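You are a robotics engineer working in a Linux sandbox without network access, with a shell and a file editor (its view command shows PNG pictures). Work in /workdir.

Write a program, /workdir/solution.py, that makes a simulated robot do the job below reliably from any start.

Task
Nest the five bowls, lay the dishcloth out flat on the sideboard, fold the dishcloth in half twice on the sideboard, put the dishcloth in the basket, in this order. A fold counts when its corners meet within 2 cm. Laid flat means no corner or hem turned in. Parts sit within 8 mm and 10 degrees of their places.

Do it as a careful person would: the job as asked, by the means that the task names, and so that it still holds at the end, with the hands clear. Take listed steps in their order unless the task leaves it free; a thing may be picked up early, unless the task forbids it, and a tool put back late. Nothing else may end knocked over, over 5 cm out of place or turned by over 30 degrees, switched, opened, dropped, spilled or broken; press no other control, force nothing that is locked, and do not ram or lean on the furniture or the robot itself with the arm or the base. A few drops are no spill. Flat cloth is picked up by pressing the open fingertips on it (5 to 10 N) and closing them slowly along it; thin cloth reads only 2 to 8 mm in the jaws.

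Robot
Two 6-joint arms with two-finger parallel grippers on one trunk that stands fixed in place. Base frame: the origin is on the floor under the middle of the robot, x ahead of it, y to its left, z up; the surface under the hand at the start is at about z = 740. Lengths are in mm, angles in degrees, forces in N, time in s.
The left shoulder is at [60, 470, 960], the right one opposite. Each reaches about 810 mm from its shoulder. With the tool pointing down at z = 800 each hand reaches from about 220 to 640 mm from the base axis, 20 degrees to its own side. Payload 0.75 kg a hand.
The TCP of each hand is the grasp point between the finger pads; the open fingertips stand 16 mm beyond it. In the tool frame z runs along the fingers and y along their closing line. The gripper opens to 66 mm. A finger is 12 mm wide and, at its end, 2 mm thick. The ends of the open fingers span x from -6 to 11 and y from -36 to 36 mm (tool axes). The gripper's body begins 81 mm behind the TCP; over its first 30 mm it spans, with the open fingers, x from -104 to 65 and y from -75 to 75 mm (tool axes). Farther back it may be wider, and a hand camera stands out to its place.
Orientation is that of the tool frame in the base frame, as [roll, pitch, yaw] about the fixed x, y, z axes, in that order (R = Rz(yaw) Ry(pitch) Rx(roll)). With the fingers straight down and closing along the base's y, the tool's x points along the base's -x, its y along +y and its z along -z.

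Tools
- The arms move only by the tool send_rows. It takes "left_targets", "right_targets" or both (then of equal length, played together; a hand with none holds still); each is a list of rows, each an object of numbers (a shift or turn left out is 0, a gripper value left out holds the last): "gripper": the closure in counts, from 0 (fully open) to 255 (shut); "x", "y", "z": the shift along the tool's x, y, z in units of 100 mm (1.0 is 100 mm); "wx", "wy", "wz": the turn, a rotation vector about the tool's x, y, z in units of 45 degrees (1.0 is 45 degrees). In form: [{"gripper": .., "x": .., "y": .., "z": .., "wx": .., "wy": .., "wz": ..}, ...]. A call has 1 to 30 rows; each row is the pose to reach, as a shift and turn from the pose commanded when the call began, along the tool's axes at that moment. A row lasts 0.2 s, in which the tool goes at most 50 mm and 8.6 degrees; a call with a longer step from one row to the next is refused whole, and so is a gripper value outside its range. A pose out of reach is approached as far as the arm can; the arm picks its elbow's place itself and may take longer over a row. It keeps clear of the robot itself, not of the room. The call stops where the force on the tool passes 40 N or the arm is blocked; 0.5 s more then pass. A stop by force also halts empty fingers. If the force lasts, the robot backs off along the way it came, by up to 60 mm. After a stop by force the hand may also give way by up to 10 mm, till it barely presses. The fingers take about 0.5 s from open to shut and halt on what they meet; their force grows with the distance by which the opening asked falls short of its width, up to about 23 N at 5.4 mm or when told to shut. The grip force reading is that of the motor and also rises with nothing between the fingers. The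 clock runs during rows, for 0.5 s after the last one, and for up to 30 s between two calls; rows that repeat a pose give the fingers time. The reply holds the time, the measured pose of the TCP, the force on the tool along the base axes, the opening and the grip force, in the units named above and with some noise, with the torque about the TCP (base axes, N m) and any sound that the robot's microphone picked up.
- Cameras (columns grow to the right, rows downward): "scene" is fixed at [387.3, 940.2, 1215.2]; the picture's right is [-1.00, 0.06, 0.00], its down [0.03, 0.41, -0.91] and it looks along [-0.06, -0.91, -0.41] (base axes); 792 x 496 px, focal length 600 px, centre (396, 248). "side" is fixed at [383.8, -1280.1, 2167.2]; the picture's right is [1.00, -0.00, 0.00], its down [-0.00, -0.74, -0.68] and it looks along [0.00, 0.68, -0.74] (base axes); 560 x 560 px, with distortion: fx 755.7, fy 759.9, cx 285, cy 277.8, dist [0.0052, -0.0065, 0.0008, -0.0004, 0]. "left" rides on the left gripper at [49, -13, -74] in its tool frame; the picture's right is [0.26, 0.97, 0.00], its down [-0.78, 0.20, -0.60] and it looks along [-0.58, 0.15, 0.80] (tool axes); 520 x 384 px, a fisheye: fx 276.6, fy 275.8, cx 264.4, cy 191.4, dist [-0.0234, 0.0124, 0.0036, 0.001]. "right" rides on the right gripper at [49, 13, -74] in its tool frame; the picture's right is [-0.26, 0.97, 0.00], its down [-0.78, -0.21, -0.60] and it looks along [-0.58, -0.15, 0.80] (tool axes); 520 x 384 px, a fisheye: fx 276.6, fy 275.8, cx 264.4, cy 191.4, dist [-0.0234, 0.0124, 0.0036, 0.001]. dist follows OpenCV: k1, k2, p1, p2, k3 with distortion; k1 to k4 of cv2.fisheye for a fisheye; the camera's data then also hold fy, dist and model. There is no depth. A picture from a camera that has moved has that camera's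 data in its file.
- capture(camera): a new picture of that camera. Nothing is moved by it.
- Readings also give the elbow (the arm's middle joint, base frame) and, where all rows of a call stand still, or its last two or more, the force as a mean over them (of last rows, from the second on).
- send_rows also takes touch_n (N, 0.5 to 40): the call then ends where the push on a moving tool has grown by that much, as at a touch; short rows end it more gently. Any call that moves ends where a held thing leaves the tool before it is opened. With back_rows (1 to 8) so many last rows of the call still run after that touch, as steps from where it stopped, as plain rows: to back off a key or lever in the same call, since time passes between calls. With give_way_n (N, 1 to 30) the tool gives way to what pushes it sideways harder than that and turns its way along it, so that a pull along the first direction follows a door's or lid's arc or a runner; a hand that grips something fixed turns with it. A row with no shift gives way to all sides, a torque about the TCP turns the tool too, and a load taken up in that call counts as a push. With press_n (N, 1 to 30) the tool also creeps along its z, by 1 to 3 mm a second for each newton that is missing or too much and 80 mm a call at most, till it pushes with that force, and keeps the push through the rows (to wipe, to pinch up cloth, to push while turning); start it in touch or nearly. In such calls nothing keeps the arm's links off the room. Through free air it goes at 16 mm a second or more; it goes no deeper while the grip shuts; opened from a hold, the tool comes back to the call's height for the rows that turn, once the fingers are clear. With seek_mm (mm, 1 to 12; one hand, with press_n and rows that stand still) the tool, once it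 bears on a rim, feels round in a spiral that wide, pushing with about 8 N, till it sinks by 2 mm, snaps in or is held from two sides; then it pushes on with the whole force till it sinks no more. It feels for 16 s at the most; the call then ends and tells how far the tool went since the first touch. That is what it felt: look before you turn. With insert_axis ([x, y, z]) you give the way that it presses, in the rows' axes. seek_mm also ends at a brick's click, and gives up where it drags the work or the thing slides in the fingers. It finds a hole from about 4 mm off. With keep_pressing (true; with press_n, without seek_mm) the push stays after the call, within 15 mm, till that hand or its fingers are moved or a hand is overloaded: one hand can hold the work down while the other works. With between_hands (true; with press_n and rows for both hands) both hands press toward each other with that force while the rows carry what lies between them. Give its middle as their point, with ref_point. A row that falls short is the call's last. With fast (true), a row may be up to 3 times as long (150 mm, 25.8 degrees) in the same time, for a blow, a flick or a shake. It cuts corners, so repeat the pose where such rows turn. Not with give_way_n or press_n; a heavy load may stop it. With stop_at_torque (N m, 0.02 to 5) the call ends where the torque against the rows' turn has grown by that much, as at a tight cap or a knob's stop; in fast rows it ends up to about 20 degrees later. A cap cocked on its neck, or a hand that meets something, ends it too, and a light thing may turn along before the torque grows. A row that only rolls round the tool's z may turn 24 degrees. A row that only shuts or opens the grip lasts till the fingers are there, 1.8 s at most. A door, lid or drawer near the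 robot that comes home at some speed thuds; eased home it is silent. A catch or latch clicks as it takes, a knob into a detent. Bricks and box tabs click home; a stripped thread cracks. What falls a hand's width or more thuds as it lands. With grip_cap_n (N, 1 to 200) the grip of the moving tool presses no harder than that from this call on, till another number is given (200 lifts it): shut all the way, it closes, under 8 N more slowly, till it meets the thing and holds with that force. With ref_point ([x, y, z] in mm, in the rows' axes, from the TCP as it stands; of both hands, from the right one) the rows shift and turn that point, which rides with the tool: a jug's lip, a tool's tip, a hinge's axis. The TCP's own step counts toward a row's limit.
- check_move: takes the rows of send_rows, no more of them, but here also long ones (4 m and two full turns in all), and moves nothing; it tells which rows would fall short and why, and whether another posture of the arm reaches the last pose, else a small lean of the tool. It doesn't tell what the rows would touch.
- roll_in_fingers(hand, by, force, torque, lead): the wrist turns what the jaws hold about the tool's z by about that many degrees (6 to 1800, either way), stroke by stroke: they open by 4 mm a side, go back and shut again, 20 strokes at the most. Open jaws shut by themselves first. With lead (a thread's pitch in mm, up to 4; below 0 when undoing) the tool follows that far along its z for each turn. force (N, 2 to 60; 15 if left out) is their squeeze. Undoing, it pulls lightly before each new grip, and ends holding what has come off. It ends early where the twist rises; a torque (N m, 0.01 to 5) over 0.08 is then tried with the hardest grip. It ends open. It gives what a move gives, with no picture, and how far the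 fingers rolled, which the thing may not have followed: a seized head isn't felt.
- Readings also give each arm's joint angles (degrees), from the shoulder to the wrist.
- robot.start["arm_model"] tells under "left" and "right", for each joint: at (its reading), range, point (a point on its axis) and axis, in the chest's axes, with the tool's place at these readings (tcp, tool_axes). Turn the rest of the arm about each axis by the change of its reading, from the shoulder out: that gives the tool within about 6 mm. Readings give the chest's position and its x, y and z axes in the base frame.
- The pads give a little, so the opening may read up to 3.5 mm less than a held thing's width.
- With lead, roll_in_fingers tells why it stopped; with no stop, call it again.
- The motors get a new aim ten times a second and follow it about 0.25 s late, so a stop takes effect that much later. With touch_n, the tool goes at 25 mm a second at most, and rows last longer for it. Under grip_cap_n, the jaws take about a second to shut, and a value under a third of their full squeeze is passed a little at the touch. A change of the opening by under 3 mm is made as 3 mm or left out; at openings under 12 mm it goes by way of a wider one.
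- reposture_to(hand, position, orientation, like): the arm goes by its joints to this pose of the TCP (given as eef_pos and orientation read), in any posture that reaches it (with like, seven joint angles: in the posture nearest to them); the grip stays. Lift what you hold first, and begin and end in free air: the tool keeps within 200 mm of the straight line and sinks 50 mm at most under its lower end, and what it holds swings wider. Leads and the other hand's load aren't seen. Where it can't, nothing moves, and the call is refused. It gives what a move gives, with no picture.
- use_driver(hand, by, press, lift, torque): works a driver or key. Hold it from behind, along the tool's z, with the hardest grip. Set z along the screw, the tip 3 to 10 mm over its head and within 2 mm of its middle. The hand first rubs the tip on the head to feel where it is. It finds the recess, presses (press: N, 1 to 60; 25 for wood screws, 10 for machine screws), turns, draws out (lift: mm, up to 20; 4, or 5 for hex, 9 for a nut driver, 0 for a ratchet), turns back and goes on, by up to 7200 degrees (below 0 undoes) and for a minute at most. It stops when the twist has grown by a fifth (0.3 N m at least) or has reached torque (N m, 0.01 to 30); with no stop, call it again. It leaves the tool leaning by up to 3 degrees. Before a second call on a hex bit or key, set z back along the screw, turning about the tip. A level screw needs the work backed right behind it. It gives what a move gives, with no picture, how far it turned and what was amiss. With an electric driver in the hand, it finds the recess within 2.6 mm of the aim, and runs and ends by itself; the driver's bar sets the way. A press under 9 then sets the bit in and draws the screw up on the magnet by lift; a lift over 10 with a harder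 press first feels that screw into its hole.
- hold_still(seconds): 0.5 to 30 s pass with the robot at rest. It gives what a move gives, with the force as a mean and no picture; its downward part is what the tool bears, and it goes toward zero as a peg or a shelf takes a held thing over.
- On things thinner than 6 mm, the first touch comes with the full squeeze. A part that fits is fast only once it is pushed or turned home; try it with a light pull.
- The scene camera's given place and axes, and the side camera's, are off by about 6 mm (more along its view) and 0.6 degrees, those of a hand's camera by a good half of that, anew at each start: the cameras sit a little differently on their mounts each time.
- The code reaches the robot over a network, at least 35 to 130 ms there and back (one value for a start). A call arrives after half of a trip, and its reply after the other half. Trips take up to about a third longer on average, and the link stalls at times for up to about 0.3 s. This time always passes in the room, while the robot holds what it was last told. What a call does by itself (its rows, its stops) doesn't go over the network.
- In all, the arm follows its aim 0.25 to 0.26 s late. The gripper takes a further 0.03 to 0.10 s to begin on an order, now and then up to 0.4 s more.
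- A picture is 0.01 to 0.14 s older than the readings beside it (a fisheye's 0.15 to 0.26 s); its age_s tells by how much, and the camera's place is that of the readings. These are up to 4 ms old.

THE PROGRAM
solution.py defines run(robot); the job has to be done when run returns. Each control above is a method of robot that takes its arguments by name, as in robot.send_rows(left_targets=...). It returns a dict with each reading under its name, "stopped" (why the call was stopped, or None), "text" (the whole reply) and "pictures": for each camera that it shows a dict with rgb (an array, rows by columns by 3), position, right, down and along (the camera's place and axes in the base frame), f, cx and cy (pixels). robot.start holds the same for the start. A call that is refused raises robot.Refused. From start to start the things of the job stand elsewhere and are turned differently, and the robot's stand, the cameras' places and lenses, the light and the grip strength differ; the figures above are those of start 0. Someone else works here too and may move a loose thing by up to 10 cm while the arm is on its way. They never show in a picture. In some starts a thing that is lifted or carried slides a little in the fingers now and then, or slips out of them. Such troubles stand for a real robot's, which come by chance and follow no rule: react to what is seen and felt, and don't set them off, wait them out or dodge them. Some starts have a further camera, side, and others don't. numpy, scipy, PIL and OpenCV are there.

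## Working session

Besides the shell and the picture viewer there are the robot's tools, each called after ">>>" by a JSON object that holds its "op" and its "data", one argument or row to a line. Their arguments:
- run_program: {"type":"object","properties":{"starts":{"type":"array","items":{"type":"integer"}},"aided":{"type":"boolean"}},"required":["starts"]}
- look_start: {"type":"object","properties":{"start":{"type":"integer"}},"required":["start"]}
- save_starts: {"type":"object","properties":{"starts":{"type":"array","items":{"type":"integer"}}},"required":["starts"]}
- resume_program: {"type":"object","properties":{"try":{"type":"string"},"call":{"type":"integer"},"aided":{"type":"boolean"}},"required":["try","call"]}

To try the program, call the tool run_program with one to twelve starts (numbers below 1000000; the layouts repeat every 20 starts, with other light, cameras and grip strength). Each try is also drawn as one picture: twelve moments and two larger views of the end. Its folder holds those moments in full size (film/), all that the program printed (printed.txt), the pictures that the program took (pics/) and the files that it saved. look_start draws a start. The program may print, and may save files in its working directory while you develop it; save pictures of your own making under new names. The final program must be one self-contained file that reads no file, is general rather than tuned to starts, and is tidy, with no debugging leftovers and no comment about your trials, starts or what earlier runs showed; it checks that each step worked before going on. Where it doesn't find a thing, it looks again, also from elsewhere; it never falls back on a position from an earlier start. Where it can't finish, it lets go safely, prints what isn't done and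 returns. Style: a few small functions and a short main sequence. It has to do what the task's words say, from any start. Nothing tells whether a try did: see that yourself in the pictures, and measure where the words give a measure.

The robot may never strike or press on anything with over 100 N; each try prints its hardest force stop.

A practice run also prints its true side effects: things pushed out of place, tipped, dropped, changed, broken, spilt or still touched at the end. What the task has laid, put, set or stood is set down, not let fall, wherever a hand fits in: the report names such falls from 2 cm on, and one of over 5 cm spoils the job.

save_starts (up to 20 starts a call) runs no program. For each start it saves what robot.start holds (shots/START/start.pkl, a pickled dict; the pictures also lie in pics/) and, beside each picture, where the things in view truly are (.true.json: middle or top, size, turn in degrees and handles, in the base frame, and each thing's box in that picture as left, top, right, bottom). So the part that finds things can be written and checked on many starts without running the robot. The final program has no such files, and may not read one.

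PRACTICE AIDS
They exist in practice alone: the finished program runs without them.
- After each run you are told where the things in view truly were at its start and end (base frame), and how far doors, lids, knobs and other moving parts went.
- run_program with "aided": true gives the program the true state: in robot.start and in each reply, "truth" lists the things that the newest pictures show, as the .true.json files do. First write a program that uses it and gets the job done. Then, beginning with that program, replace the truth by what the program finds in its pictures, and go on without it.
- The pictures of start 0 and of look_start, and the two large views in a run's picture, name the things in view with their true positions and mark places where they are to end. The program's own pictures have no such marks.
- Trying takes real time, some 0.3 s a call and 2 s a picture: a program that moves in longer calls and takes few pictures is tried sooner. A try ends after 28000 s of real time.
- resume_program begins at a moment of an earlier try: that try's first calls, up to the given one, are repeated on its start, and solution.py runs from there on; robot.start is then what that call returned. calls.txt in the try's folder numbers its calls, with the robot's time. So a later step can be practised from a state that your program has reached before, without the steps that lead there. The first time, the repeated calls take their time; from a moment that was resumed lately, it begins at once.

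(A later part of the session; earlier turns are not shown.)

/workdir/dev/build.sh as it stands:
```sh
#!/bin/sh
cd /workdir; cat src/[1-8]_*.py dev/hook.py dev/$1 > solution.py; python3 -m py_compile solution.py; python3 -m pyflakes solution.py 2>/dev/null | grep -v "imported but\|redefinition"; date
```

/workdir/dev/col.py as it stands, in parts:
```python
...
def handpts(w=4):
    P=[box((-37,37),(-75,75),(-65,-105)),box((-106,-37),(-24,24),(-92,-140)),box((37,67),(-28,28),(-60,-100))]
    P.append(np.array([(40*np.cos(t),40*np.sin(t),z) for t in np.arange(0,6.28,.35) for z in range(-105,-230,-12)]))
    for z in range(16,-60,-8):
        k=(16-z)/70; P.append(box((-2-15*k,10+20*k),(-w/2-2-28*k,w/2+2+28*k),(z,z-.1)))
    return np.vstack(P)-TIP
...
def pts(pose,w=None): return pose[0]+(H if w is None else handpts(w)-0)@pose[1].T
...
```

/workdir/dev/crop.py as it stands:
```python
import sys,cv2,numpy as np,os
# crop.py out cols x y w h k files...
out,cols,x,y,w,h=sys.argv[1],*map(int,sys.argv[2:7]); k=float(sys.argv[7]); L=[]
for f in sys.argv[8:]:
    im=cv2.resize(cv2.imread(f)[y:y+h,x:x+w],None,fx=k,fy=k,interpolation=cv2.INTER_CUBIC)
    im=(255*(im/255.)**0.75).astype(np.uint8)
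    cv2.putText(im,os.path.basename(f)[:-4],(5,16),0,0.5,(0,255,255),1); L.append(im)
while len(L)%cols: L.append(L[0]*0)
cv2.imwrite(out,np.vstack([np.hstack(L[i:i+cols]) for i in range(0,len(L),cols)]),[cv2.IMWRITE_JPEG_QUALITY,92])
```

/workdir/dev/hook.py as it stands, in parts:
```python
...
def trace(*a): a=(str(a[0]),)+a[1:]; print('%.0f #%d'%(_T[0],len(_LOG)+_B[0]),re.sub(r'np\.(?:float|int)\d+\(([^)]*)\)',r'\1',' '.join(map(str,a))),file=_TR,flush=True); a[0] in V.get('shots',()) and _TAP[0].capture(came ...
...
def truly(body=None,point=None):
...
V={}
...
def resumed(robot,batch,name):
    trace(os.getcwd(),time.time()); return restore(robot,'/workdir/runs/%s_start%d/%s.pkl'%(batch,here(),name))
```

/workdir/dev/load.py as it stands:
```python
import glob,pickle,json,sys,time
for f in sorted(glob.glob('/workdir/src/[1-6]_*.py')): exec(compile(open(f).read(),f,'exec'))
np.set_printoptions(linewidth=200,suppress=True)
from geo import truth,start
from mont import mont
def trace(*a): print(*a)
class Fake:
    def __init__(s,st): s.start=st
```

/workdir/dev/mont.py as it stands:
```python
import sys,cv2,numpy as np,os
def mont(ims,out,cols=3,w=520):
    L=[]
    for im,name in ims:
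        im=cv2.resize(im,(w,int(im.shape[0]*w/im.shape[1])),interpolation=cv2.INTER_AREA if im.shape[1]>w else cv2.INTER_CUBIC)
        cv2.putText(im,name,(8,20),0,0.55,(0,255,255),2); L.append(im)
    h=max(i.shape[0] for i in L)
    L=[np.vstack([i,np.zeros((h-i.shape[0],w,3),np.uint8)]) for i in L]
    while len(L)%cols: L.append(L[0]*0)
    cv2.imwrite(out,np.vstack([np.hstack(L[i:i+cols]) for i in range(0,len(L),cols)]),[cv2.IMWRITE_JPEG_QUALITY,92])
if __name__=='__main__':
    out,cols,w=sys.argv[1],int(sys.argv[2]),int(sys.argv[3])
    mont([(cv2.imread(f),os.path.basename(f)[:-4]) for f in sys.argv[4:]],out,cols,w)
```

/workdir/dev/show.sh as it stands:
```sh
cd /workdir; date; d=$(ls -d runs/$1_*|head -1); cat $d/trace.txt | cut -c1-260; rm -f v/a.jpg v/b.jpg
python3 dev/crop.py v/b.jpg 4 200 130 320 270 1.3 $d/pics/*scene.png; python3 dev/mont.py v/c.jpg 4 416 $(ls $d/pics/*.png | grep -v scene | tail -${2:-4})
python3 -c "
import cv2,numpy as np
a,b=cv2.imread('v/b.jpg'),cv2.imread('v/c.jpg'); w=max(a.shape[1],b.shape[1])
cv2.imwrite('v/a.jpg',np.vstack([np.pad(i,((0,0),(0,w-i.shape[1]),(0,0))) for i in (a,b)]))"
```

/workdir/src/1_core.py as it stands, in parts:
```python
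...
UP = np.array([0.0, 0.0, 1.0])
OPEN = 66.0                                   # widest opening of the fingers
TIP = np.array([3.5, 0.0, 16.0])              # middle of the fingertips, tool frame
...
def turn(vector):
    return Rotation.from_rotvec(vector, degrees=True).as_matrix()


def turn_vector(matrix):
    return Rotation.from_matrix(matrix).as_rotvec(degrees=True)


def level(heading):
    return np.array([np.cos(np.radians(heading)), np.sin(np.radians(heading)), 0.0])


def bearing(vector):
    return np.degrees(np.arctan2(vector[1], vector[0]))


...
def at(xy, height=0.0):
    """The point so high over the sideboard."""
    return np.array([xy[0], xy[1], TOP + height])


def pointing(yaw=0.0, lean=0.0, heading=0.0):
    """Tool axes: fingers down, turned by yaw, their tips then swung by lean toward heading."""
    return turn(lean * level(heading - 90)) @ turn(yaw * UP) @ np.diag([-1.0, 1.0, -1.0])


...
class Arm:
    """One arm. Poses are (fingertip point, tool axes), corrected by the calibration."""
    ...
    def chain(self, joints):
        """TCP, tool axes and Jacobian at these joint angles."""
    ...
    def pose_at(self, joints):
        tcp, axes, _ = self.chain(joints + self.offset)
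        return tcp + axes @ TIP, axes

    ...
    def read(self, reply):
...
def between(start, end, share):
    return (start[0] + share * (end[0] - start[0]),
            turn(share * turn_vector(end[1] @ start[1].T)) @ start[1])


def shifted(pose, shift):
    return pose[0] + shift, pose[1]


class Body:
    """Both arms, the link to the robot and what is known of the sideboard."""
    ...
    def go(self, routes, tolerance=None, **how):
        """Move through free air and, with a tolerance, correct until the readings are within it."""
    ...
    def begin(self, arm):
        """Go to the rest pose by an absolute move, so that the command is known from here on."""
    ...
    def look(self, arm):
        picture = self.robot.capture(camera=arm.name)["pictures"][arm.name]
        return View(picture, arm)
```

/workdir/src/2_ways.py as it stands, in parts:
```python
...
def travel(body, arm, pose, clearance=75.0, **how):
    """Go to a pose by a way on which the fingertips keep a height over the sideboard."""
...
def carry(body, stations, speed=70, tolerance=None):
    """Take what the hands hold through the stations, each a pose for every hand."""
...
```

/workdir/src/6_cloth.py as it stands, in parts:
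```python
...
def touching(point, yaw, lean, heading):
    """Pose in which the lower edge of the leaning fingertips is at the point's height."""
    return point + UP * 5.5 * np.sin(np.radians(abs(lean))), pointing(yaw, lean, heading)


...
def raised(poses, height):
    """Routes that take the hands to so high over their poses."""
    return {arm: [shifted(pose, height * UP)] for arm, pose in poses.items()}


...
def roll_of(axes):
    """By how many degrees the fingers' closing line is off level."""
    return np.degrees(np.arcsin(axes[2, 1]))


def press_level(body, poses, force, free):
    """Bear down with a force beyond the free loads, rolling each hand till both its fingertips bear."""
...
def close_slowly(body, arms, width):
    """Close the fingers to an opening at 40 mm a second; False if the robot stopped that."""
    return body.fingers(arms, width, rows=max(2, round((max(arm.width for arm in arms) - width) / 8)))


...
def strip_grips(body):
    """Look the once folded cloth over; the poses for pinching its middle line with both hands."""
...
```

```bash
cd /workdir && for s in 112 113 114 115 116 118 119 120 121 122; do echo == $s; sed -n '/FOLD1 3/,$p' runs/070_start$s/trace.txt | grep -v border | cut -c1-170 | sed 's/open 0.[0-9]*//' | head -7; done
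```

```text
== 112
362 #248 FOLD1 357 165 1.5 | GAPS [39, -16, 0] [-2, -16, 0] NL [427, 151, 741] NR [479, -204, 741] top 774 
362 #249 UNFINISHED the first fold did not come out even
== 113
380 #257 FOLD1 364 146 0.8 | GAPS [-3, -8, 3] [0, -3, 2] NL [481, 139, 741] NR [484, -221, 741] top 761 
398 #272 press [([-1.1, -0.3, -0.9], 13.6, 0.07), ([0.2, -1.3, 1.4], 8.5, -0.14)]
400 #273 closed [(33.3, 18.6), (31.7, 6.6)] | GAPS [-3, -7, 3] [1, -3, 1] NL [487, 122, 741] NR [483, -205, 741] top 762 
406 #277 shut [2.9, 2.1] | GAPS [-4, -7, 3] [-1, -2, 1] NL [492, 119, 741] NR [481, -205, 741] top 767 
409 #279 UNFINISHED the right hand cannot reach [458. -49. 921.]
410 #280 !! send_rows stopped in row 1 (right hand): the force on the tool changed by as much as was asked; the commanded pose now lies on the row's line, as far along as
== 114
396 #261 FOLD1 359 150 0.2 | GAPS [6, 1, 2] [0, 0, 2] NL [471, 139, 741] NR [475, -217, 741] top 758 
413 #274 press [([-2.8, 1.1, -0.9], 14.5, -0.29), ([1.1, -1.2, 3.3], 6.0, 0.1)]
415 #275 closed [(31.2, 5.6), (31.4, 4.4)] | GAPS [6, -3, 1] [1, 0, 2] NL [491, 123, 741] NR [481, -198, 741] top 761 
429 #280 shut [2.2, 2.1] | GAPS [3, -5, 1] [0, -1, 2] NL [483, 128, 741] NR [474, -200, 741] top 762 
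432 #282 UNFINISHED the right hand cannot reach [455. -46. 921.]
433 #283 !! send_rows stopped in row 1 (right hand): the force on the tool changed by as much as was asked; the commanded pose now lies on the row's line, as far along as
== 115
375 #256 FOLD1 358 144 -0.8 | GAPS [6, -3, 1] [2, 3, 1] NL [474, 135, 741] NR [475, -225, 741] top 757 
391 #270 press [([-0.6, -1.1, -0.9], 9.2, 0.02), ([-0.2, -2.6, 0.3], 6.0, -0.18)]
393 #271 closed [(33.2, -4.6), (32.5, 8.0)] | GAPS [4, -1, 1] [2, 2, 1] NL [477, 116, 741] NR [472, -208, 741] top 766 
403 #275 !! send_rows stopped in row 3 (right hand): the held thing left the tool; the commanded pose is now the measured one
405 #276 shut [2.5, 10.5] | GAPS [3, -4, 1] [0, 0, 2] NL [505, 97, 741] NR [480, -184, 741] top 777 
405 #276 UNFINISHED the fingers did not catch the dishcloth
406 #277 !! send_rows stopped in row 2 (right hand): the force on the tool changed by as much as was asked; the commanded pose now lies on the row's line, as far along as
== 116
365 #262 FOLD1 370 144 -0.4 | GAPS [-2, -5, 2] [2, -3, 2] NL [465, 137, 741] NR [468, -223, 741] top 758 
381 #276 press [([-0.5, -0.3, -2.4], 6.5, -0.13), ([0.7, -2.1, 2.1], 4.7, 0.03)]
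383 #277 closed [(33.0, 7.9), (33.0, 11.4)] | GAPS [-2, -4, 3] [1, -3, 2] NL [478, 115, 741] NR [469, -204, 741] top 766 
395 #281 shut [2.9, 2.6] | GAPS [-2, -6, 2] [0, -3, 2] NL [476, 111, 741] NR [461, -202, 741] top 773 
409 #290 hang | SPREAD 73.4 at [222, -25, 764] [[14, 4, -31], [1, 33, -8], [-15, -6, 12], [-1, -32, 26]] top 955 
417 #296 low [[-0.8, -4.5, 8.1], [-2.2, -1.6, -1.8]] | [[238, 5, 741], [261, 6, 743], [278, -42, 741], [326, -53, 741]] top 776 
425 #299 checkpoint fold2 | [[239, 2, 741], [261, 4, 743], [280, -43, 741], [328, -50, 741]] top 781 
== 118
400 #256 FOLD1 372 147 0.2 | GAPS [5, -15, 2] [-1, -12, 1] NL [471, 140, 741] NR [473, -221, 741] top 758 
410 #264 !! send_rows left hand out of reach, approached as far as the arm can: row 1 (row 1: the arm would meet the other arm; short by 9.0 mm and 1.0 degrees)
416 #269 press [([1.1, -0.3, 0.9], 8.8, -0.19), ([-0.5, -0.8, 1.9], 9.5, 0.2)]
418 #270 closed [(32.9, 11.4), (33.8, 8.3)] | GAPS [3, -15, 2] [-2, -12, 0] NL [490, 120, 741] NR [480, -202, 741] top 763 
423 #273 shut [2.5, 1.9] | GAPS [3, -16, 2] [-2, -12, 1] NL [485, 121, 741] NR [479, -202, 741] top 768 
423 #274 !! send_rows left hand out of reach, approached as far as the arm can: row 1 (row 1: the arm would meet the other arm; short by 8.0 mm and 1.0 degrees)
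426 #276 UNFINISHED the right hand cannot reach [459. -56. 935.]
== 119
383 #257 FOLD1 364 146 0.0 | GAPS [-1, -4, 2] [1, -3, 2] NL [474, 135, 741] NR [474, -224, 741] top 758 
398 #269 press [([-0.5, -2.4, -0.4], 6.9, 0.04), ([0.8, -0.7, -0.7], 6.5, -0.14)]
401 #270 closed [(32.6, 0.4), (32.2, 6.8)] | GAPS [0, -5, 2] [1, -3, 2] NL [477, 117, 741] NR [472, -208, 741] top 767 
417 #275 shut [2.8, 6.6] | GAPS [-1, -8, 2] [0, -3, 2] NL [472, 115, 741] NR [460, -201, 741] top 779 
420 #277 UNFINISHED the right hand cannot reach [458. -55. 935.]
421 #278 !! send_rows stopped in row 1 (left hand): the force on the tool changed by as much as was asked; the commanded pose now lies on the row's line, as far along as 
== 120
366 #253 FOLD1 363 146 0.2 | GAPS [-1, -4, 2] [4, 1, 2] NL [473, 138, 741] NR [469, -224, 741] top 758 
379 #264 press [([-0.0, -0.1, 0.9], 12.4, -0.11), ([0.2, -1.4, 3.5], 7.8, -0.05)]
382 #265 closed [(31.6, 14.5), (32.2, 8.2)] | GAPS [-1, -3, 2] [4, 1, 2] NL [492, 119, 741] NR [476, -205, 741] top 759 
390 #271 shut [2.5, 0.0] | GAPS [4, -13, 2] [4, 0, 2] NL [495, 125, 741] NR [474, -205, 741] top 763 
390 #271 UNFINISHED the fingers did not catch the dishcloth
== 121
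379 #260 FOLD1 363 156 0.6 | GAPS [29, -14, 0] [1, -13, 0] NL [437, 146, 741] NR [473, -213, 741] top 772 
396 #275 press [([-0.6, -1.3, -2.3], 10.0, -0.11), ([-1.4, -1.0, 2.5], 8.8, 0.25)]
399 #276 closed [(31.2, 2.9), (33.1, 13.9)] | GAPS [35, -21, 0] [1, -13, 0] NL [436, 133, 741] NR [473, -197, 741] top 771 
404 #279 shut [2.7, 11.4] | GAPS [37, -23, 0] [-1, -12, 1] NL [436, 134, 741] NR [463, -192, 741] top 770 
404 #279 UNFINISHED the fingers did not catch the dishcloth
== 122
347 #241 FOLD1 363 143 -0.3 | GAPS [1, 0, 2] [2, 3, 1] NL [472, 135, 741] NR [471, -225, 741] top 757 
363 #254 press [([-0.5, -0.7, -1.6], 9.9, 0.15), ([-0.5, -0.2, 0.4], 4.6, -0.04)]
365 #255 closed [(33.0, 10.6), (32.8, 7.2)] | GAPS [0, -1, 2] [2, 2, 1] NL [471, 117, 741] NR [470, -208, 741] top 760 
373 #259 shut [2.5, 2.3] | GAPS [-2, -7, 2] [3, 10, 2] NL [474, 120, 741] NR [463, -209, 741] top 764 
387 #268 hang | [[287, 87, 741], [219, 75, 735], [234, -36, 776], [236, -47, 776]] top 952 
396 #274 low [[0.5, -0.3, 0.9], [-0.4, -0.3, -1.0]] | [[290, 97, 741], [253, 87, 744], [286, -43, 743], [286, -33, 741]] top 798 
400 #277 checkpoint fold2 | [[290, 98, 741], [251, 87, 742], [286, -43, 743], [287, -33, 741]] top 794 
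```

```bash
cd /workdir
cat > dev/n3.py <<'E'
def vary(robot): V['shots']=('tent','shut','up','hang','low')
def stroke(body, arm, pose, width, force=5, slide=np.zeros(3)):
    poses={arm:pose}
    body.go({arm:[shifted(pose,slide+20*UP)]},speed=80,tolerance=1.2)
    free={arm:arm.load}
    body.go(raised(poses,4),speed=30)
    for _ in range(3):
        press_level(body,poses,force,free)
        close_slowly(body,[arm],width)
        if arm.width<width+8: break
def main(robot):
    body,_=resumed(robot,'070','fold1')
    left,right=body.arms
    poses=strip_grips(body)
    far,near=poses[right][0],poses[left][0]
    heading=0
    far=at(far,4)-[5,0,0]; hem=far+[22,0,0]
    P=touching(far,0,3,0)
    travel(body,right,shifted(P,30*UP),clearance=60,width=OPEN)
    stroke(body,right,P,42)
    body.go({right:[shifted(right.goal,35*UP)]},speed=60,rest=0)
    travel(body,right,(at((430,-190),90),pointing(90,25,90)),rest=1)
    body.look(right)
    trace('tent',truly(body))
    near=at((hem[0]-131,near[1]),4)
    P=touching(near,0,18,0)
    travel(body,left,shifted(P,40*UP),clearance=60,width=56)
    body.look(left)
    stroke(body,left,P,0,7,np.array([5,0,0]))
    trace('shut',left.width,truly(body))
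    body.look(left); body.look(right)
    for h,lean in ((30,28),(55,38)):
        carry(body,[{left:(at(near,h),pointing(0,lean,0))}],speed=50,tolerance=2)
        trace('up',left.width,truly(body))
        body.look(right)
    P=(at(hem-[38,0,0],9),turn([8,0,0])@pointing(0,0,0))
    travel(body,right,shifted(P,np.array([25,-30,50])),clearance=60,width=OPEN)
    body.look(right)
    body.go({right:[shifted(P,np.array([10,0,35])),P]},speed=50,tolerance=1.5)
    body.look(right)
    close_slowly(body,[right],0)
    trace('shut',right.width,truly(body))
    body.look(right)
    far=P[0]
    for h in (60,120):
        carry(body,[{left:(at(near-[h/6,0,0],h+25),pointing(0,35,0)),right:(at(far+[5-h/6,0,0],h),turn([8,0,0])@pointing(0,5,0))}],speed=50)
        trace('up',left.width,right.width,truly(body))
    carry(body,[{left:(at(near-[35,0,0],190),turn([-8,0,0])@pointing(0,35,0)),right:(at(far+[-30,0,0],170),turn([12,0,0])@pointing(0,5,0))}],speed=50)
    trace('up',left.width,right.width,truly(body))
    body.look(right); body.look(left)
E
sh dev/build.sh n3.py
```

```text
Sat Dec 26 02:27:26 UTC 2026
```

>>> {"op": "resume_program", "data": {
  "try": "070_start115",
  "call": 249,
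  "aided": true
}}

```text
start 115: the program ran to its end; ended at 433 s after 53 calls; force stops 0; side effects: dish cloth is still touched; picture: runs/073_start115/film.png
truly, at the start (base frame, mm): blue prep bowl middle [358.0, 226.0, 765.0], turned -93.0 degrees; green prep bowl middle [552.0, 358.0, 763.0], turned -93.0 degrees; yellow prep bowl middle [417.0, 358.0, 761.0], turned -78.0 degrees; orange prep bowl middle [481.0, 238.0, 759.0], turned -82.0 degrees; red prep bowl middle [537.0, 131.0, 757.0], turned -105.0 degrees; dishcloth middle [417.0, -28.0, 753.0], its own corners [[337.0, 77.0, 741.0], [332.0, -116.0, 741.0], [520.0, -131.0, 751.0], [513.0, 60.0, 741.0]], 40% lying open; sideboard top [448.0, -30.0, 740.0], turned 90.0 degrees; cloth basket top [440.0, -355.0, 744.0], turned -90.0 degrees; basket middle [440.0, -355.0, 762.0], turned -90.0 degrees
truly, at the end (base frame, mm): blue prep bowl middle [359.0, 317.0, 765.0], turned -94.0 degrees; green prep bowl middle [360.0, 319.0, 767.0], turned -97.0 degrees; yellow prep bowl middle [358.0, 318.0, 769.0], turned -82.0 degrees; orange prep bowl middle [359.0, 321.0, 771.0], turned -55.0 degrees; red prep bowl middle [360.0, 319.0, 773.0], turned -170.0 degrees; dishcloth middle [375.0, -50.0, 870.0], its own corners [[447.0, -62.0, 778.0], [423.0, -60.0, 779.0], [425.0, -70.0, 797.0], [431.0, -39.0, 794.0]], 12% lying open; sideboard top [448.0, -30.0, 740.0], turned 90.0 degrees; cloth basket top [440.0, -355.0, 744.0], turned -90.0 degrees; basket middle [440.0, -355.0, 762.0], turned -90.0 degrees
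```

```bash
cd /workdir && sh dev/show.sh 073 12
```

```text
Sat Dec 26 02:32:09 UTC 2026
0 #0 /workdir/runs/073_start115 1798252070.244079
366 #251 corner 45 [482. 130.] [479. 133.] True err3 [-1, 1]
370 #253 corner -45 [ 482. -230.] [ 474. -225.] True err1 [-1, 0]
375 #256 FOLD1 358 143 -0.9 | GAPS [6, -3, 1] [2, 3, 1] NL [474, 135, 741] NR [475, -225, 741] top 757 open 0.51
375 #256 border [0.  2.8 0. ]
375 #256 border [-0.1 -3.3  0. ]
382 #262 press [([-0.9, -0.1, -0.5], 11.2, -0.27)]
389 #266 tent | GAPS [4, -2, 1] [2, 3, 1] NL [489, 119, 741] NR [488, -208, 741] top 764 open 0.49
397 #273 press [([0.9, -0.9, -0.2], 7.6, -0.24)]
404 #274 shut 7.2 | GAPS [-7, -7, 2] [-1, 8, 2] NL [461, 121, 741] NR [463, -207, 741] top 777 open 0.44
408 #280 up 3.5 | GAPS [-7, -8, 2] [0, 9, 2] NL [462, 119, 741] NR [457, -201, 741] top 798 open 0.43
410 #284 up 3.5 | GAPS [-7, -8, 2] [-1, 9, 2] NL [465, 105, 741] NR [455, -188, 741] top 825 open 0.40
426 #292 shut 4.2 | GAPS [-7, -13, 2] [0, 13, 2] NL [481, 74, 741] NR [465, -163, 741] top 824 open 0.34
428 #295 up 3.5 3.0 | GAPS [-14, -4, 2] [-1, 13, 2] NL [495, 35, 741] NR [463, -145, 741] top 855 open 0.30
431 #297 up 3.5 3.0 | SPREAD 67.5 at [450, -56, 744] [[18, 28, -4], [-11, -32, -4], [-12, -24, 4], [4, 28, 2]] top 915 open 0.15
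433 #299 up 3.5 3.0 | SPREAD 34.0 at [432, -57, 787] [[16, -4, -9], [-9, -3, -8], [-7, -13, 10], [1, 20, 8]] top 965 open 0.12
```

View /workdir/v/a.jpg

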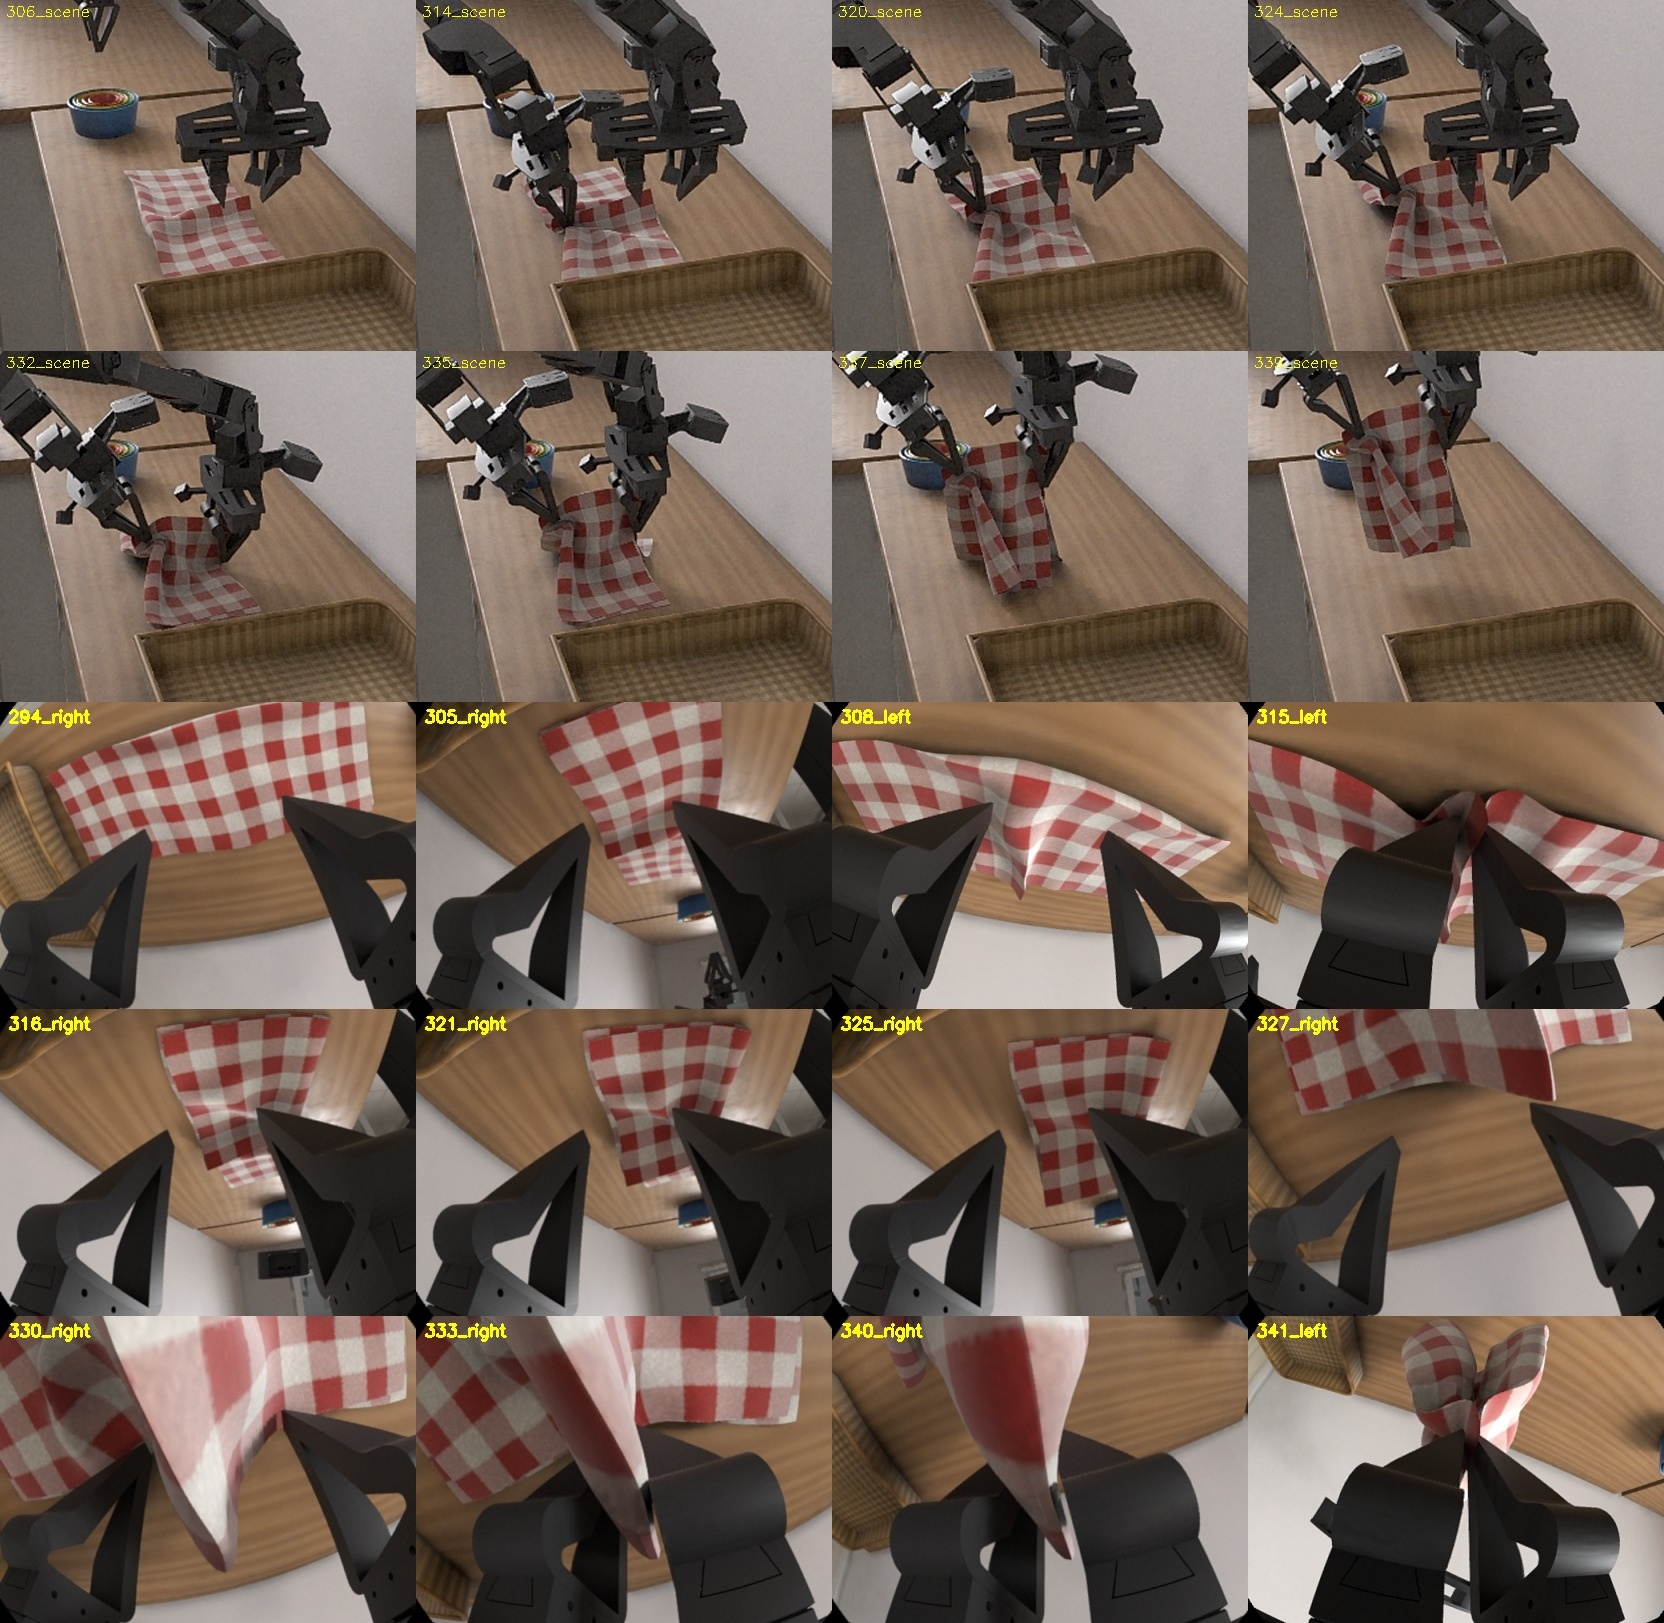

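```bash
cd /workdir
cat > dev/t5.py <<'E'
from load import *
import pickle,re,sys
for s in sys.argv[2:]:
    d='/workdir/runs/%s_start%s/'%(sys.argv[1],s)
    st=pickle.load(open(d+'fold1.pkl','rb')); arms={}
    for dd in st['arms']:
        a=Arm.__new__(Arm); a.__dict__.update(dd); arms[a.name]=a
    T=open(d+'trace.txt').read().split('FOLD1 3')[1]
    n0,n1=(int(re.search(r'#(\d+) '+k,T).group(1)) for k in ('press','shut'))
    print(s,end=' ')
    for name in ('right','left'):
        print(name,[(round(arms[name].pose_at(c[4])[0][2]-740,1).item(),round(roll_of(arms[name].pose_at(c[4])[1]),1).item(),int(c[6])) for c in pickle.load(open(d+'cmd.pkl','rb')) if n0<=c[0]<=n1 and c[1]==name])
E
cd dev; python3 t5.py 070 113 114 115 116 119 120 122 123; cd ..; python3 dev/crop.py v/b.jpg 4 0 0 792 496 0.52 runs/070_start123/pics/3{07,31,37,45,66,71}_scene.png $(ls runs/070_start116/pics/*scene.png | tail -2)
```

```text
113 right [(3.4, 0.1, 66), (3.9, 0.2, 33), (7.2, -0.0, 32), (7.6, -0.0, 32), (7.9, -0.0, 32), (10.9, 0.1, 2)]
left [(8.4, -0.1, 66), (8.4, 0.0, 31), (10.0, 0.5, 33), (10.4, 0.7, 33), (13.4, 0.7, 33), (14.5, 0.6, 2)]
114 right [(3.4, -0.3, 65), (3.5, -0.2, 31), (5.5, -0.6, 34), (5.4, -0.7, 31), (9.6, -0.7, 34), (10.6, -0.7, 34), (9.8, -0.6, 2)]
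left [(10.3, 0.1, 65), (10.1, 0.1, 31), (11.4, 1.0, 31), (11.8, 1.2, 31), (12.3, 1.4, 31), (13.2, 1.6, 31), (15.5, 1.2, 2)]
115 right [(3.4, 0.0, 66), (4.1, 0.0, 33), (6.5, 0.0, 33), (7.7, 0.1, 33), (8.2, 0.1, 33), (14.1, 0.4, 8), (13.6, 0.5, 2)]
left [(7.3, -0.2, 66), (7.3, -0.1, 32), (8.0, 0.5, 33), (9.0, 0.5, 33), (10.8, 0.5, 33), (13.5, 0.7, 12), (13.7, 0.6, 10)]
116 right [(1.8, -0.1, 66), (1.9, -0.1, 33), (2.4, -0.3, 33), (2.9, -0.4, 33), (4.9, -0.6, 33), (11.4, -0.4, 2)]
left [(9.1, 0.0, 65), (8.9, 0.2, 33), (9.3, 0.9, 33), (15.2, 0.6, 33), (15.5, 0.6, 33), (18.2, 0.6, 2)]
119 right [(3.9, 0.0, 66), (3.9, -0.2, 32), (4.4, -0.2, 32), (5.7, -0.3, 32), (6.1, -0.5, 32), (9.4, -0.6, 32), (13.5, -0.3, 2)]
left [(6.3, -0.1, 65), (6.2, 0.0, 32), (6.5, 0.4, 32), (6.8, 0.5, 32), (8.9, 0.6, 32), (9.1, 0.6, 32), (14.2, 0.7, 6)]
120 right [(5.2, -0.1, 65), (5.2, 0.1, 31), (9.9, -0.4, 33), (10.2, -0.4, 33), (10.6, -0.4, 33), (10.9, -0.3, 33), (11.1, -0.3, 33), (8.9, -0.2, 2)]
left [(10.4, -0.1, 65), (10.0, 0.1, 32), (10.9, 0.5, 32), (11.0, 0.7, 32), (11.3, 1.1, 32), (12.1, 1.3, 32), (13.0, 1.5, 32), (14.7, 1.4, 0)]
122 right [(2.7, 0.1, 65), (2.7, 0.1, 33), (3.3, -0.1, 33), (8.2, -0.1, 32), (8.6, 0.0, 32), (9.8, 0.1, 2)]
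left [(7.4, -0.0, 65), (7.6, -0.0, 32), (8.2, 0.6, 33), (8.5, 0.7, 33), (10.5, 0.6, 33), (12.6, 1.1, 2)]
123 right [(2.9, -0.1, 66), (2.8, -0.1, 32), (2.9, -0.2, 32), (3.5, -0.5, 32), (3.7, -0.7, 32), (9.4, -0.7, 32), (10.9, -0.4, 2)]
left [(4.7, -0.3, 65), (4.4, -0.4, 33), (4.6, -0.1, 33), (5.3, 0.0, 33), (9.3, -0.1, 33), (9.4, -0.1, 33), (10.8, 0.5, 2)]
```

View /workdir/v/b.jpg

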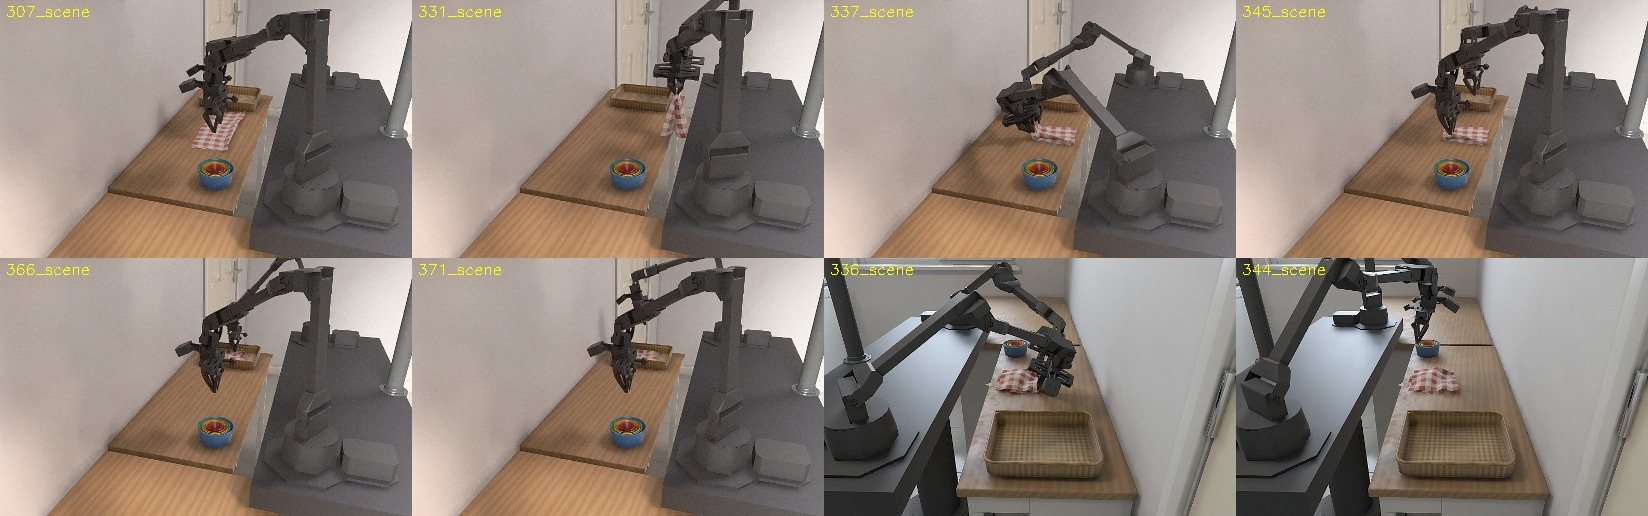

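```bash
cd /workdir; python3 - <<'E'
import cv2,numpy as np,glob
def c(f,x,y,w,h,k): return cv2.resize(cv2.imread(f)[y:y+h,x:x+w],(520,384),interpolation=cv2.INTER_CUBIC)
d='runs/070_start123/pics/'
A=[c(d+'331_scene.png',400,130,200,148,1),c(d+'345_scene.png',330,190,162,120,1),cv2.imread(d+'344_right.png')]
B=[cv2.imread(d+'370_right.png'),cv2.imread('runs/065_start18/pics/294_right.png'),cv2.imread(d+'306_right.png')]
print(sorted(glob.glob('runs/066_start18/pics/*png')))
cv2.imwrite('v/a.jpg',np.vstack([np.hstack(A),np.hstack(B)]))
E
cut -c1-200 runs/066_start18/trace.txt | head -20
```

```text
['runs/066_start18/pics/299_scene.png', 'runs/066_start18/pics/303_right.png', 'runs/066_start18/pics/305_right.png', 'runs/066_start18/pics/306_scene.png', 'runs/066_start18/pics/308_scene.png', 'runs/066_start18/pics/310_scene.png', 'runs/066_start18/pics/312_scene.png', 'runs/066_start18/pics/314_scene.png', 'runs/066_start18/pics/318_right.png', 'runs/066_start18/pics/319_scene.png']
393 #260 around spread 16.7 mean [283. -65. 744.] [[-7, 2, 0], [-4, 5, 0], [3, -10, 2], [7, 2, -2]] 772.0 0.27
395 #261 shut ('r', [437.0, -6.3, 753.1], [1.0, 1.7, -0.9], [-8.9, -7.5, 2.3], 0.0)
395 #263 shut spread 16.3 mean [276. -64. 744.] [[-6, 2, 0], [-3, 5, 0], [3, -10, 2], [7, 2, -2]] 772.0 0.28
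400 #264 up spread 17.2 mean [273. -63. 744.] [[-6, 2, 0], [-3, 6, 0], [3, -10, 2], [7, 2, -2]] 772.0 0.28
406 #266 over spread 17.2 mean [273. -63. 744.] [[-6, 2, 0], [-3, 6, 0], [3, -10, 2], [7, 2, -2]] 772.0 0.28
409 #268 touch spread 17.2 mean [273. -63. 744.] [[-6, 2, 0], [-3, 6, 0], [3, -10, 2], [7, 2, -2]] 772.0 0.28
413 #270 low spread 17.2 mean [273. -63. 744.] [[-6, 2, 0], [-3, 6, 0], [3, -10, 2], [7, 2, -2]] 772.0 0.28
413 #271  ('r', [370.2, -355.5, 760.0], [2.2, -0.5, 2.0], [1.2, -0.3, 2.4], 0.0)
416 #273 released spread 17.2 mean [273. -63. 744.] [[-6, 2, 0], [-3, 6, 0], [3, -10, 2], [7, 2, -2]] 772.0 0.28
420 #276 [[267.0, 64.0, 747.0], [276.0, -73.0, 746.0], [454.0, -69.0, 741.0], [433.0, 67.0, 750.0]]
```

View /workdir/v/a.jpg

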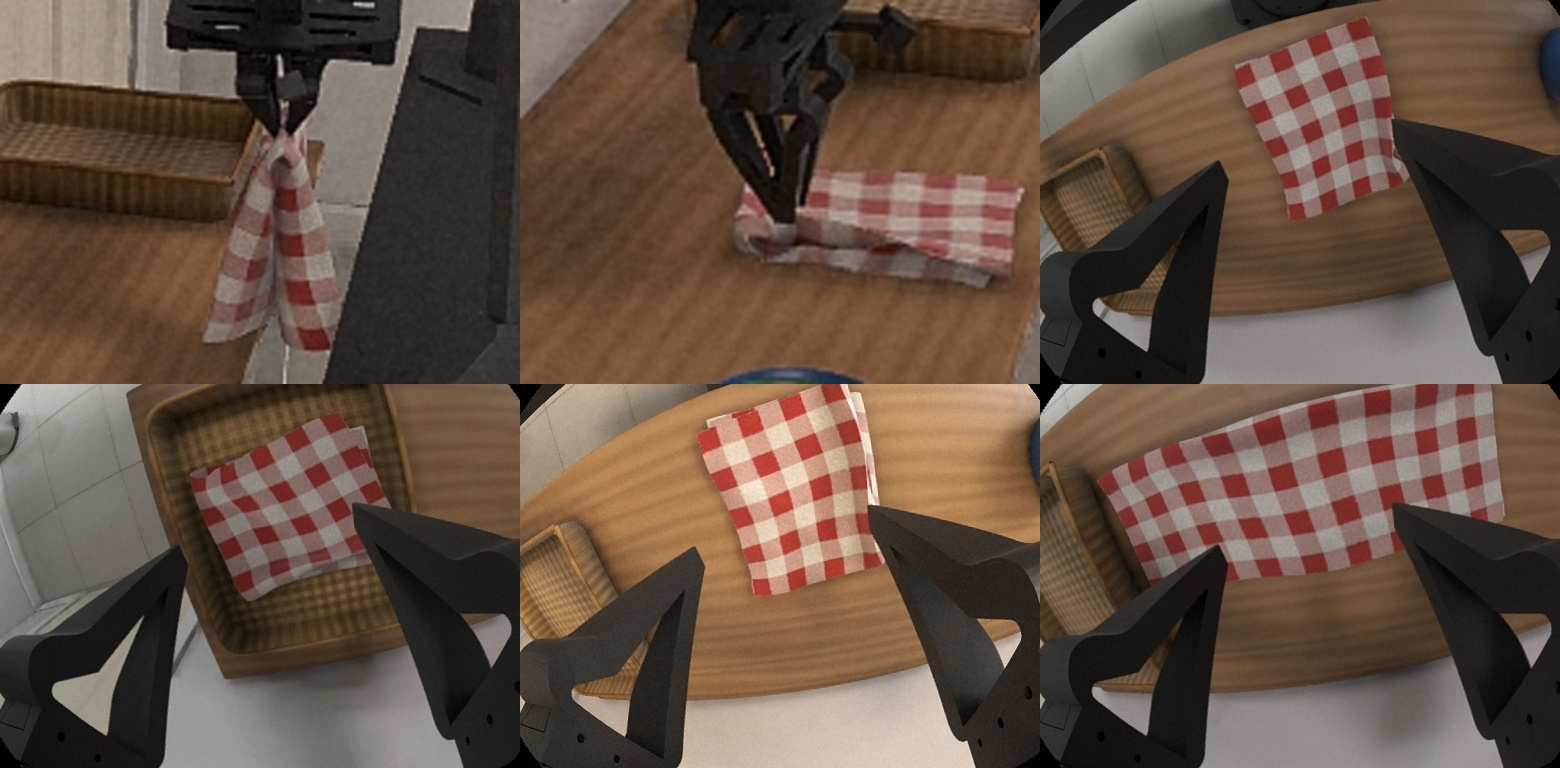

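```bash
cd /workdir/dev && grep -h -B1 -A1 "other arm" ../runs/070_start11[7]/trace.txt | cut -c1-220; cat > t6.py <<'E'
from col import *
import re
def arms_of(d,name='fold1'):
    st=pickle.load(open(d+name+'.pkl','rb')); arms={}
    for dd in st['arms']:
        a=Arm.__new__(Arm); a.__dict__.update(dd); arms[a.name]=a
    return arms,st['call']
def raw(a,j):
    t,ax,_=a.chain(j); return t+ax@TIP,ax
if __name__=='__main__':
  for s in range(113,124):
    d='/workdir/runs/070_start%d/'%s
    arms,c0=arms_of(d); C=pickle.load(open(d+'cmd.pkl','rb'))
    ref=[int(m) for m in re.findall(r'#(\d+) !!.*other arm',open(d+'trace.txt').read())]
    J={}; out=[]
    for c in C:
        J[c[1]]=c
        if c[0]>c0 and len(J)==2:
            g=[]
            for k in (2,4):
                pl,pr=(raw(arms[n],J[n][k]) for n in ('left','right'))
                if np.linalg.norm(pl[0]-pr[0])>150: break
                D,I=cKDTree(pts(pl,J['left'][6])).query(pts(pr,J['right'][6])); i=D.argmin()
                g.append((round(D.min()),handpts(J['left'][6])[I[i]].round().astype(int).tolist(),handpts(J['right'][6])[i].round().astype(int).tolist()))
            if len(g)==2: out.append((c[0],g[0][0],g[1][0],g[0][1:]))
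    out={o[0]:o for o in out}
    if out: print(s,'refused',[out.get(r,(r,))[:3] for r in ref],'min ok',min((o for o in out.values() if o[0] not in ref),key=lambda o:o[1]))
E
python3 t6.py
```

```text
405 #268 border [ 0.3 -8.3  0. ]
413 #273 !! send_rows left hand out of reach, approached as far as the arm can: row 1 (row 1: the arm would meet the other arm; short by 7.0 mm and 0.0 degrees)
414 #274 !! send_rows right hand out of reach, approached as far as the arm can: row 1 (row 1: the arm would meet the other arm; short by 3.0 mm and 0.0 degrees)
414 #274 UNFINISHED an arm was stopped on its way
415 #275 !! send_rows left hand out of reach, approached as far as the arm can: row 1 (row 1: the arm would meet the other arm; short by 12.0 mm and 0.0 degrees) | right hand out of reach, approached as far as the arm ca
113 refused [] min ok (263, 17, 17, ([-110, 12, -108], [36, 0, -145]))
114 refused [] min ok (267, 5, 10, ([-96, 12, -108], [64, 14, -116]))
115 refused [] min ok (265, 3, 12, ([-96, 24, -108], [64, 28, -116]))
116 refused [] min ok (268, 9, 8, ([-110, 0, -108], [36, 0, -157]))
117 refused [(273, 24, 24), (274, 23, 23), (275, 24, 24)] min ok (276, 24, 23, ([-110, 24, -108], [34, -13, -181]))
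118 refused [(264, 17, 14), (274, 14, 14)] min ok (268, 10, 14, ([-96, -24, -108], [64, -14, -116]))
119 refused [] min ok (266, 13, 14, ([-96, 24, -108], [64, 0, -116]))
120 refused [] min ok (257, 2, 6, ([-110, 0, -108], [34, 14, -145]))
121 refused [] min ok (264, 9, 7, ([-110, 12, -108], [36, 0, -157]))
122 refused [] min ok (260, 5, 20, ([-110, 24, -108], [64, 28, -116]))
123 refused [(284, 26, 26)] min ok (290, 11, 22, ([-110, -24, -108], [64, -28, -116]))
```

```bash
cd /workdir && cat > dev/n4.py <<'E'
def vary(robot): pass
def main(robot):
    body=Body(robot); L,R=body.arms
    for arm in body.arms: body.begin(arm)
    def rows(arm,poses):
        tcp0,ax0,_=arm.chain(arm.command); out=[]
        for p in poses:
            r=np.r_[(p[0]-p[1]@TIP-tcp0)@ax0/100,turn_vector(ax0.T@p[1])/45]
            out.append(dict(zip(("x","y","z","wx","wy","wz"),r.tolist())))
        return out
    def test(tag,al,ar,h=0,c=(440,-45)):
        PR=at(c,8),ar
        a=(at(c,8)-125*level(h)+[0,200,30],al); b=(at(c,8)-125*level(h),al); e=(at(c,8)-30*level(h),al)
        mid=between(L.goal,a,.5) if abs(bearing(al[:,1])-90)<100 else (a[0],pointing(YAW/2))
        r=robot.check_move(left_targets=rows(L,[mid,a,b,e]),right_targets=rows(R,[PR]*4))
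        trace(tag,r['text'][:330].replace('\n',' '))
    X=lambda a:turn([a,0,0])
    YAW=-178
    for w in (66,):
        test('R0 L33',pointing(0,33,0),pointing())
        test('R0 L38',pointing(0,38,0),pointing())
        test('R0 L28',pointing(0,28,0),pointing())
        test('R-7 L30',pointing(0,30,0),pointing(0,-7,0),c=(425,-45))
        test('R0 L33 y180',pointing(YAW,33,0),pointing())
        test('R0 L25 y180',pointing(YAW,25,0),pointing())
        test('R0 L33 roll18',X(-18)@pointing(0,33,0),pointing())
        test('R0 L33 roll26',X(-26)@pointing(0,33,0),pointing())
        test('R0 L33 y180 roll18',X(-18)@pointing(YAW,33,0),pointing())
        test('skew-15',pointing(-15,33,-15),pointing(-15))
        test('skewL-15',pointing(-15,33,-15),pointing(0))
        test('skewL+15',pointing(15,33,15),pointing(0))
        test('roll12',X(-12)@pointing(0,33,0),X(12)@pointing())
        test('turned',pointing(-90,25,-90),pointing(-90,-22,-90),-90,(330,-55))
        test('turned18',pointing(-90,18,-90),pointing(-90,-18,-90),-90,(330,-55))
E
sh dev/build.sh n4.py
```

```text
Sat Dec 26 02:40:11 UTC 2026
```

>>> {"op": "run_program", "data": {
  "starts": [0],
  "aided": true
}}

```text
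start 0: the program ran to its end; ended at 5 s after 17 calls; force stops 0; side effects: none; picture: runs/074_start0/film.png
truly, at the start (base frame, mm): blue prep bowl middle [337.0, 271.0, 765.0], turned -92.0 degrees; green prep bowl middle [542.0, 370.0, 763.0], turned -90.0 degrees; yellow prep bowl middle [436.0, 351.0, 761.0], turned -90.0 degrees; orange prep bowl middle [562.0, 136.0, 759.0], turned -85.0 degrees; red prep bowl middle [501.0, 243.0, 757.0], turned -108.0 degrees; dishcloth middle [417.0, -28.0, 753.0], its own corners [[337.0, 77.0, 741.0], [332.0, -116.0, 741.0], [520.0, -131.0, 751.0], [513.0, 60.0, 741.0]], 40% lying open; sideboard top [448.0, -30.0, 740.0], turned 90.0 degrees; cloth basket top [440.0, -355.0, 744.0], turned -90.0 degrees; basket middle [440.0, -355.0, 762.0], turned -90.0 degrees
truly, at the end (base frame, mm): blue prep bowl middle [337.0, 271.0, 765.0], turned -92.0 degrees; green prep bowl middle [542.0, 370.0, 763.0], turned -90.0 degrees; yellow prep bowl middle [436.0, 351.0, 761.0], turned -90.0 degrees; orange prep bowl middle [562.0, 136.0, 759.0], turned -85.0 degrees; red prep bowl middle [501.0, 243.0, 757.0], turned -108.0 degrees; dishcloth middle [417.0, -28.0, 753.0], its own corners [[337.0, 77.0, 741.0], [332.0, -116.0, 741.0], [520.0, -131.0, 751.0], [513.0, 60.0, 741.0]], 40% lying open; sideboard top [448.0, -30.0, 740.0], turned 90.0 degrees; cloth basket top [440.0, -355.0, 744.0], turned -90.0 degrees; basket middle [440.0, -355.0, 762.0], turned -90.0 degrees
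```

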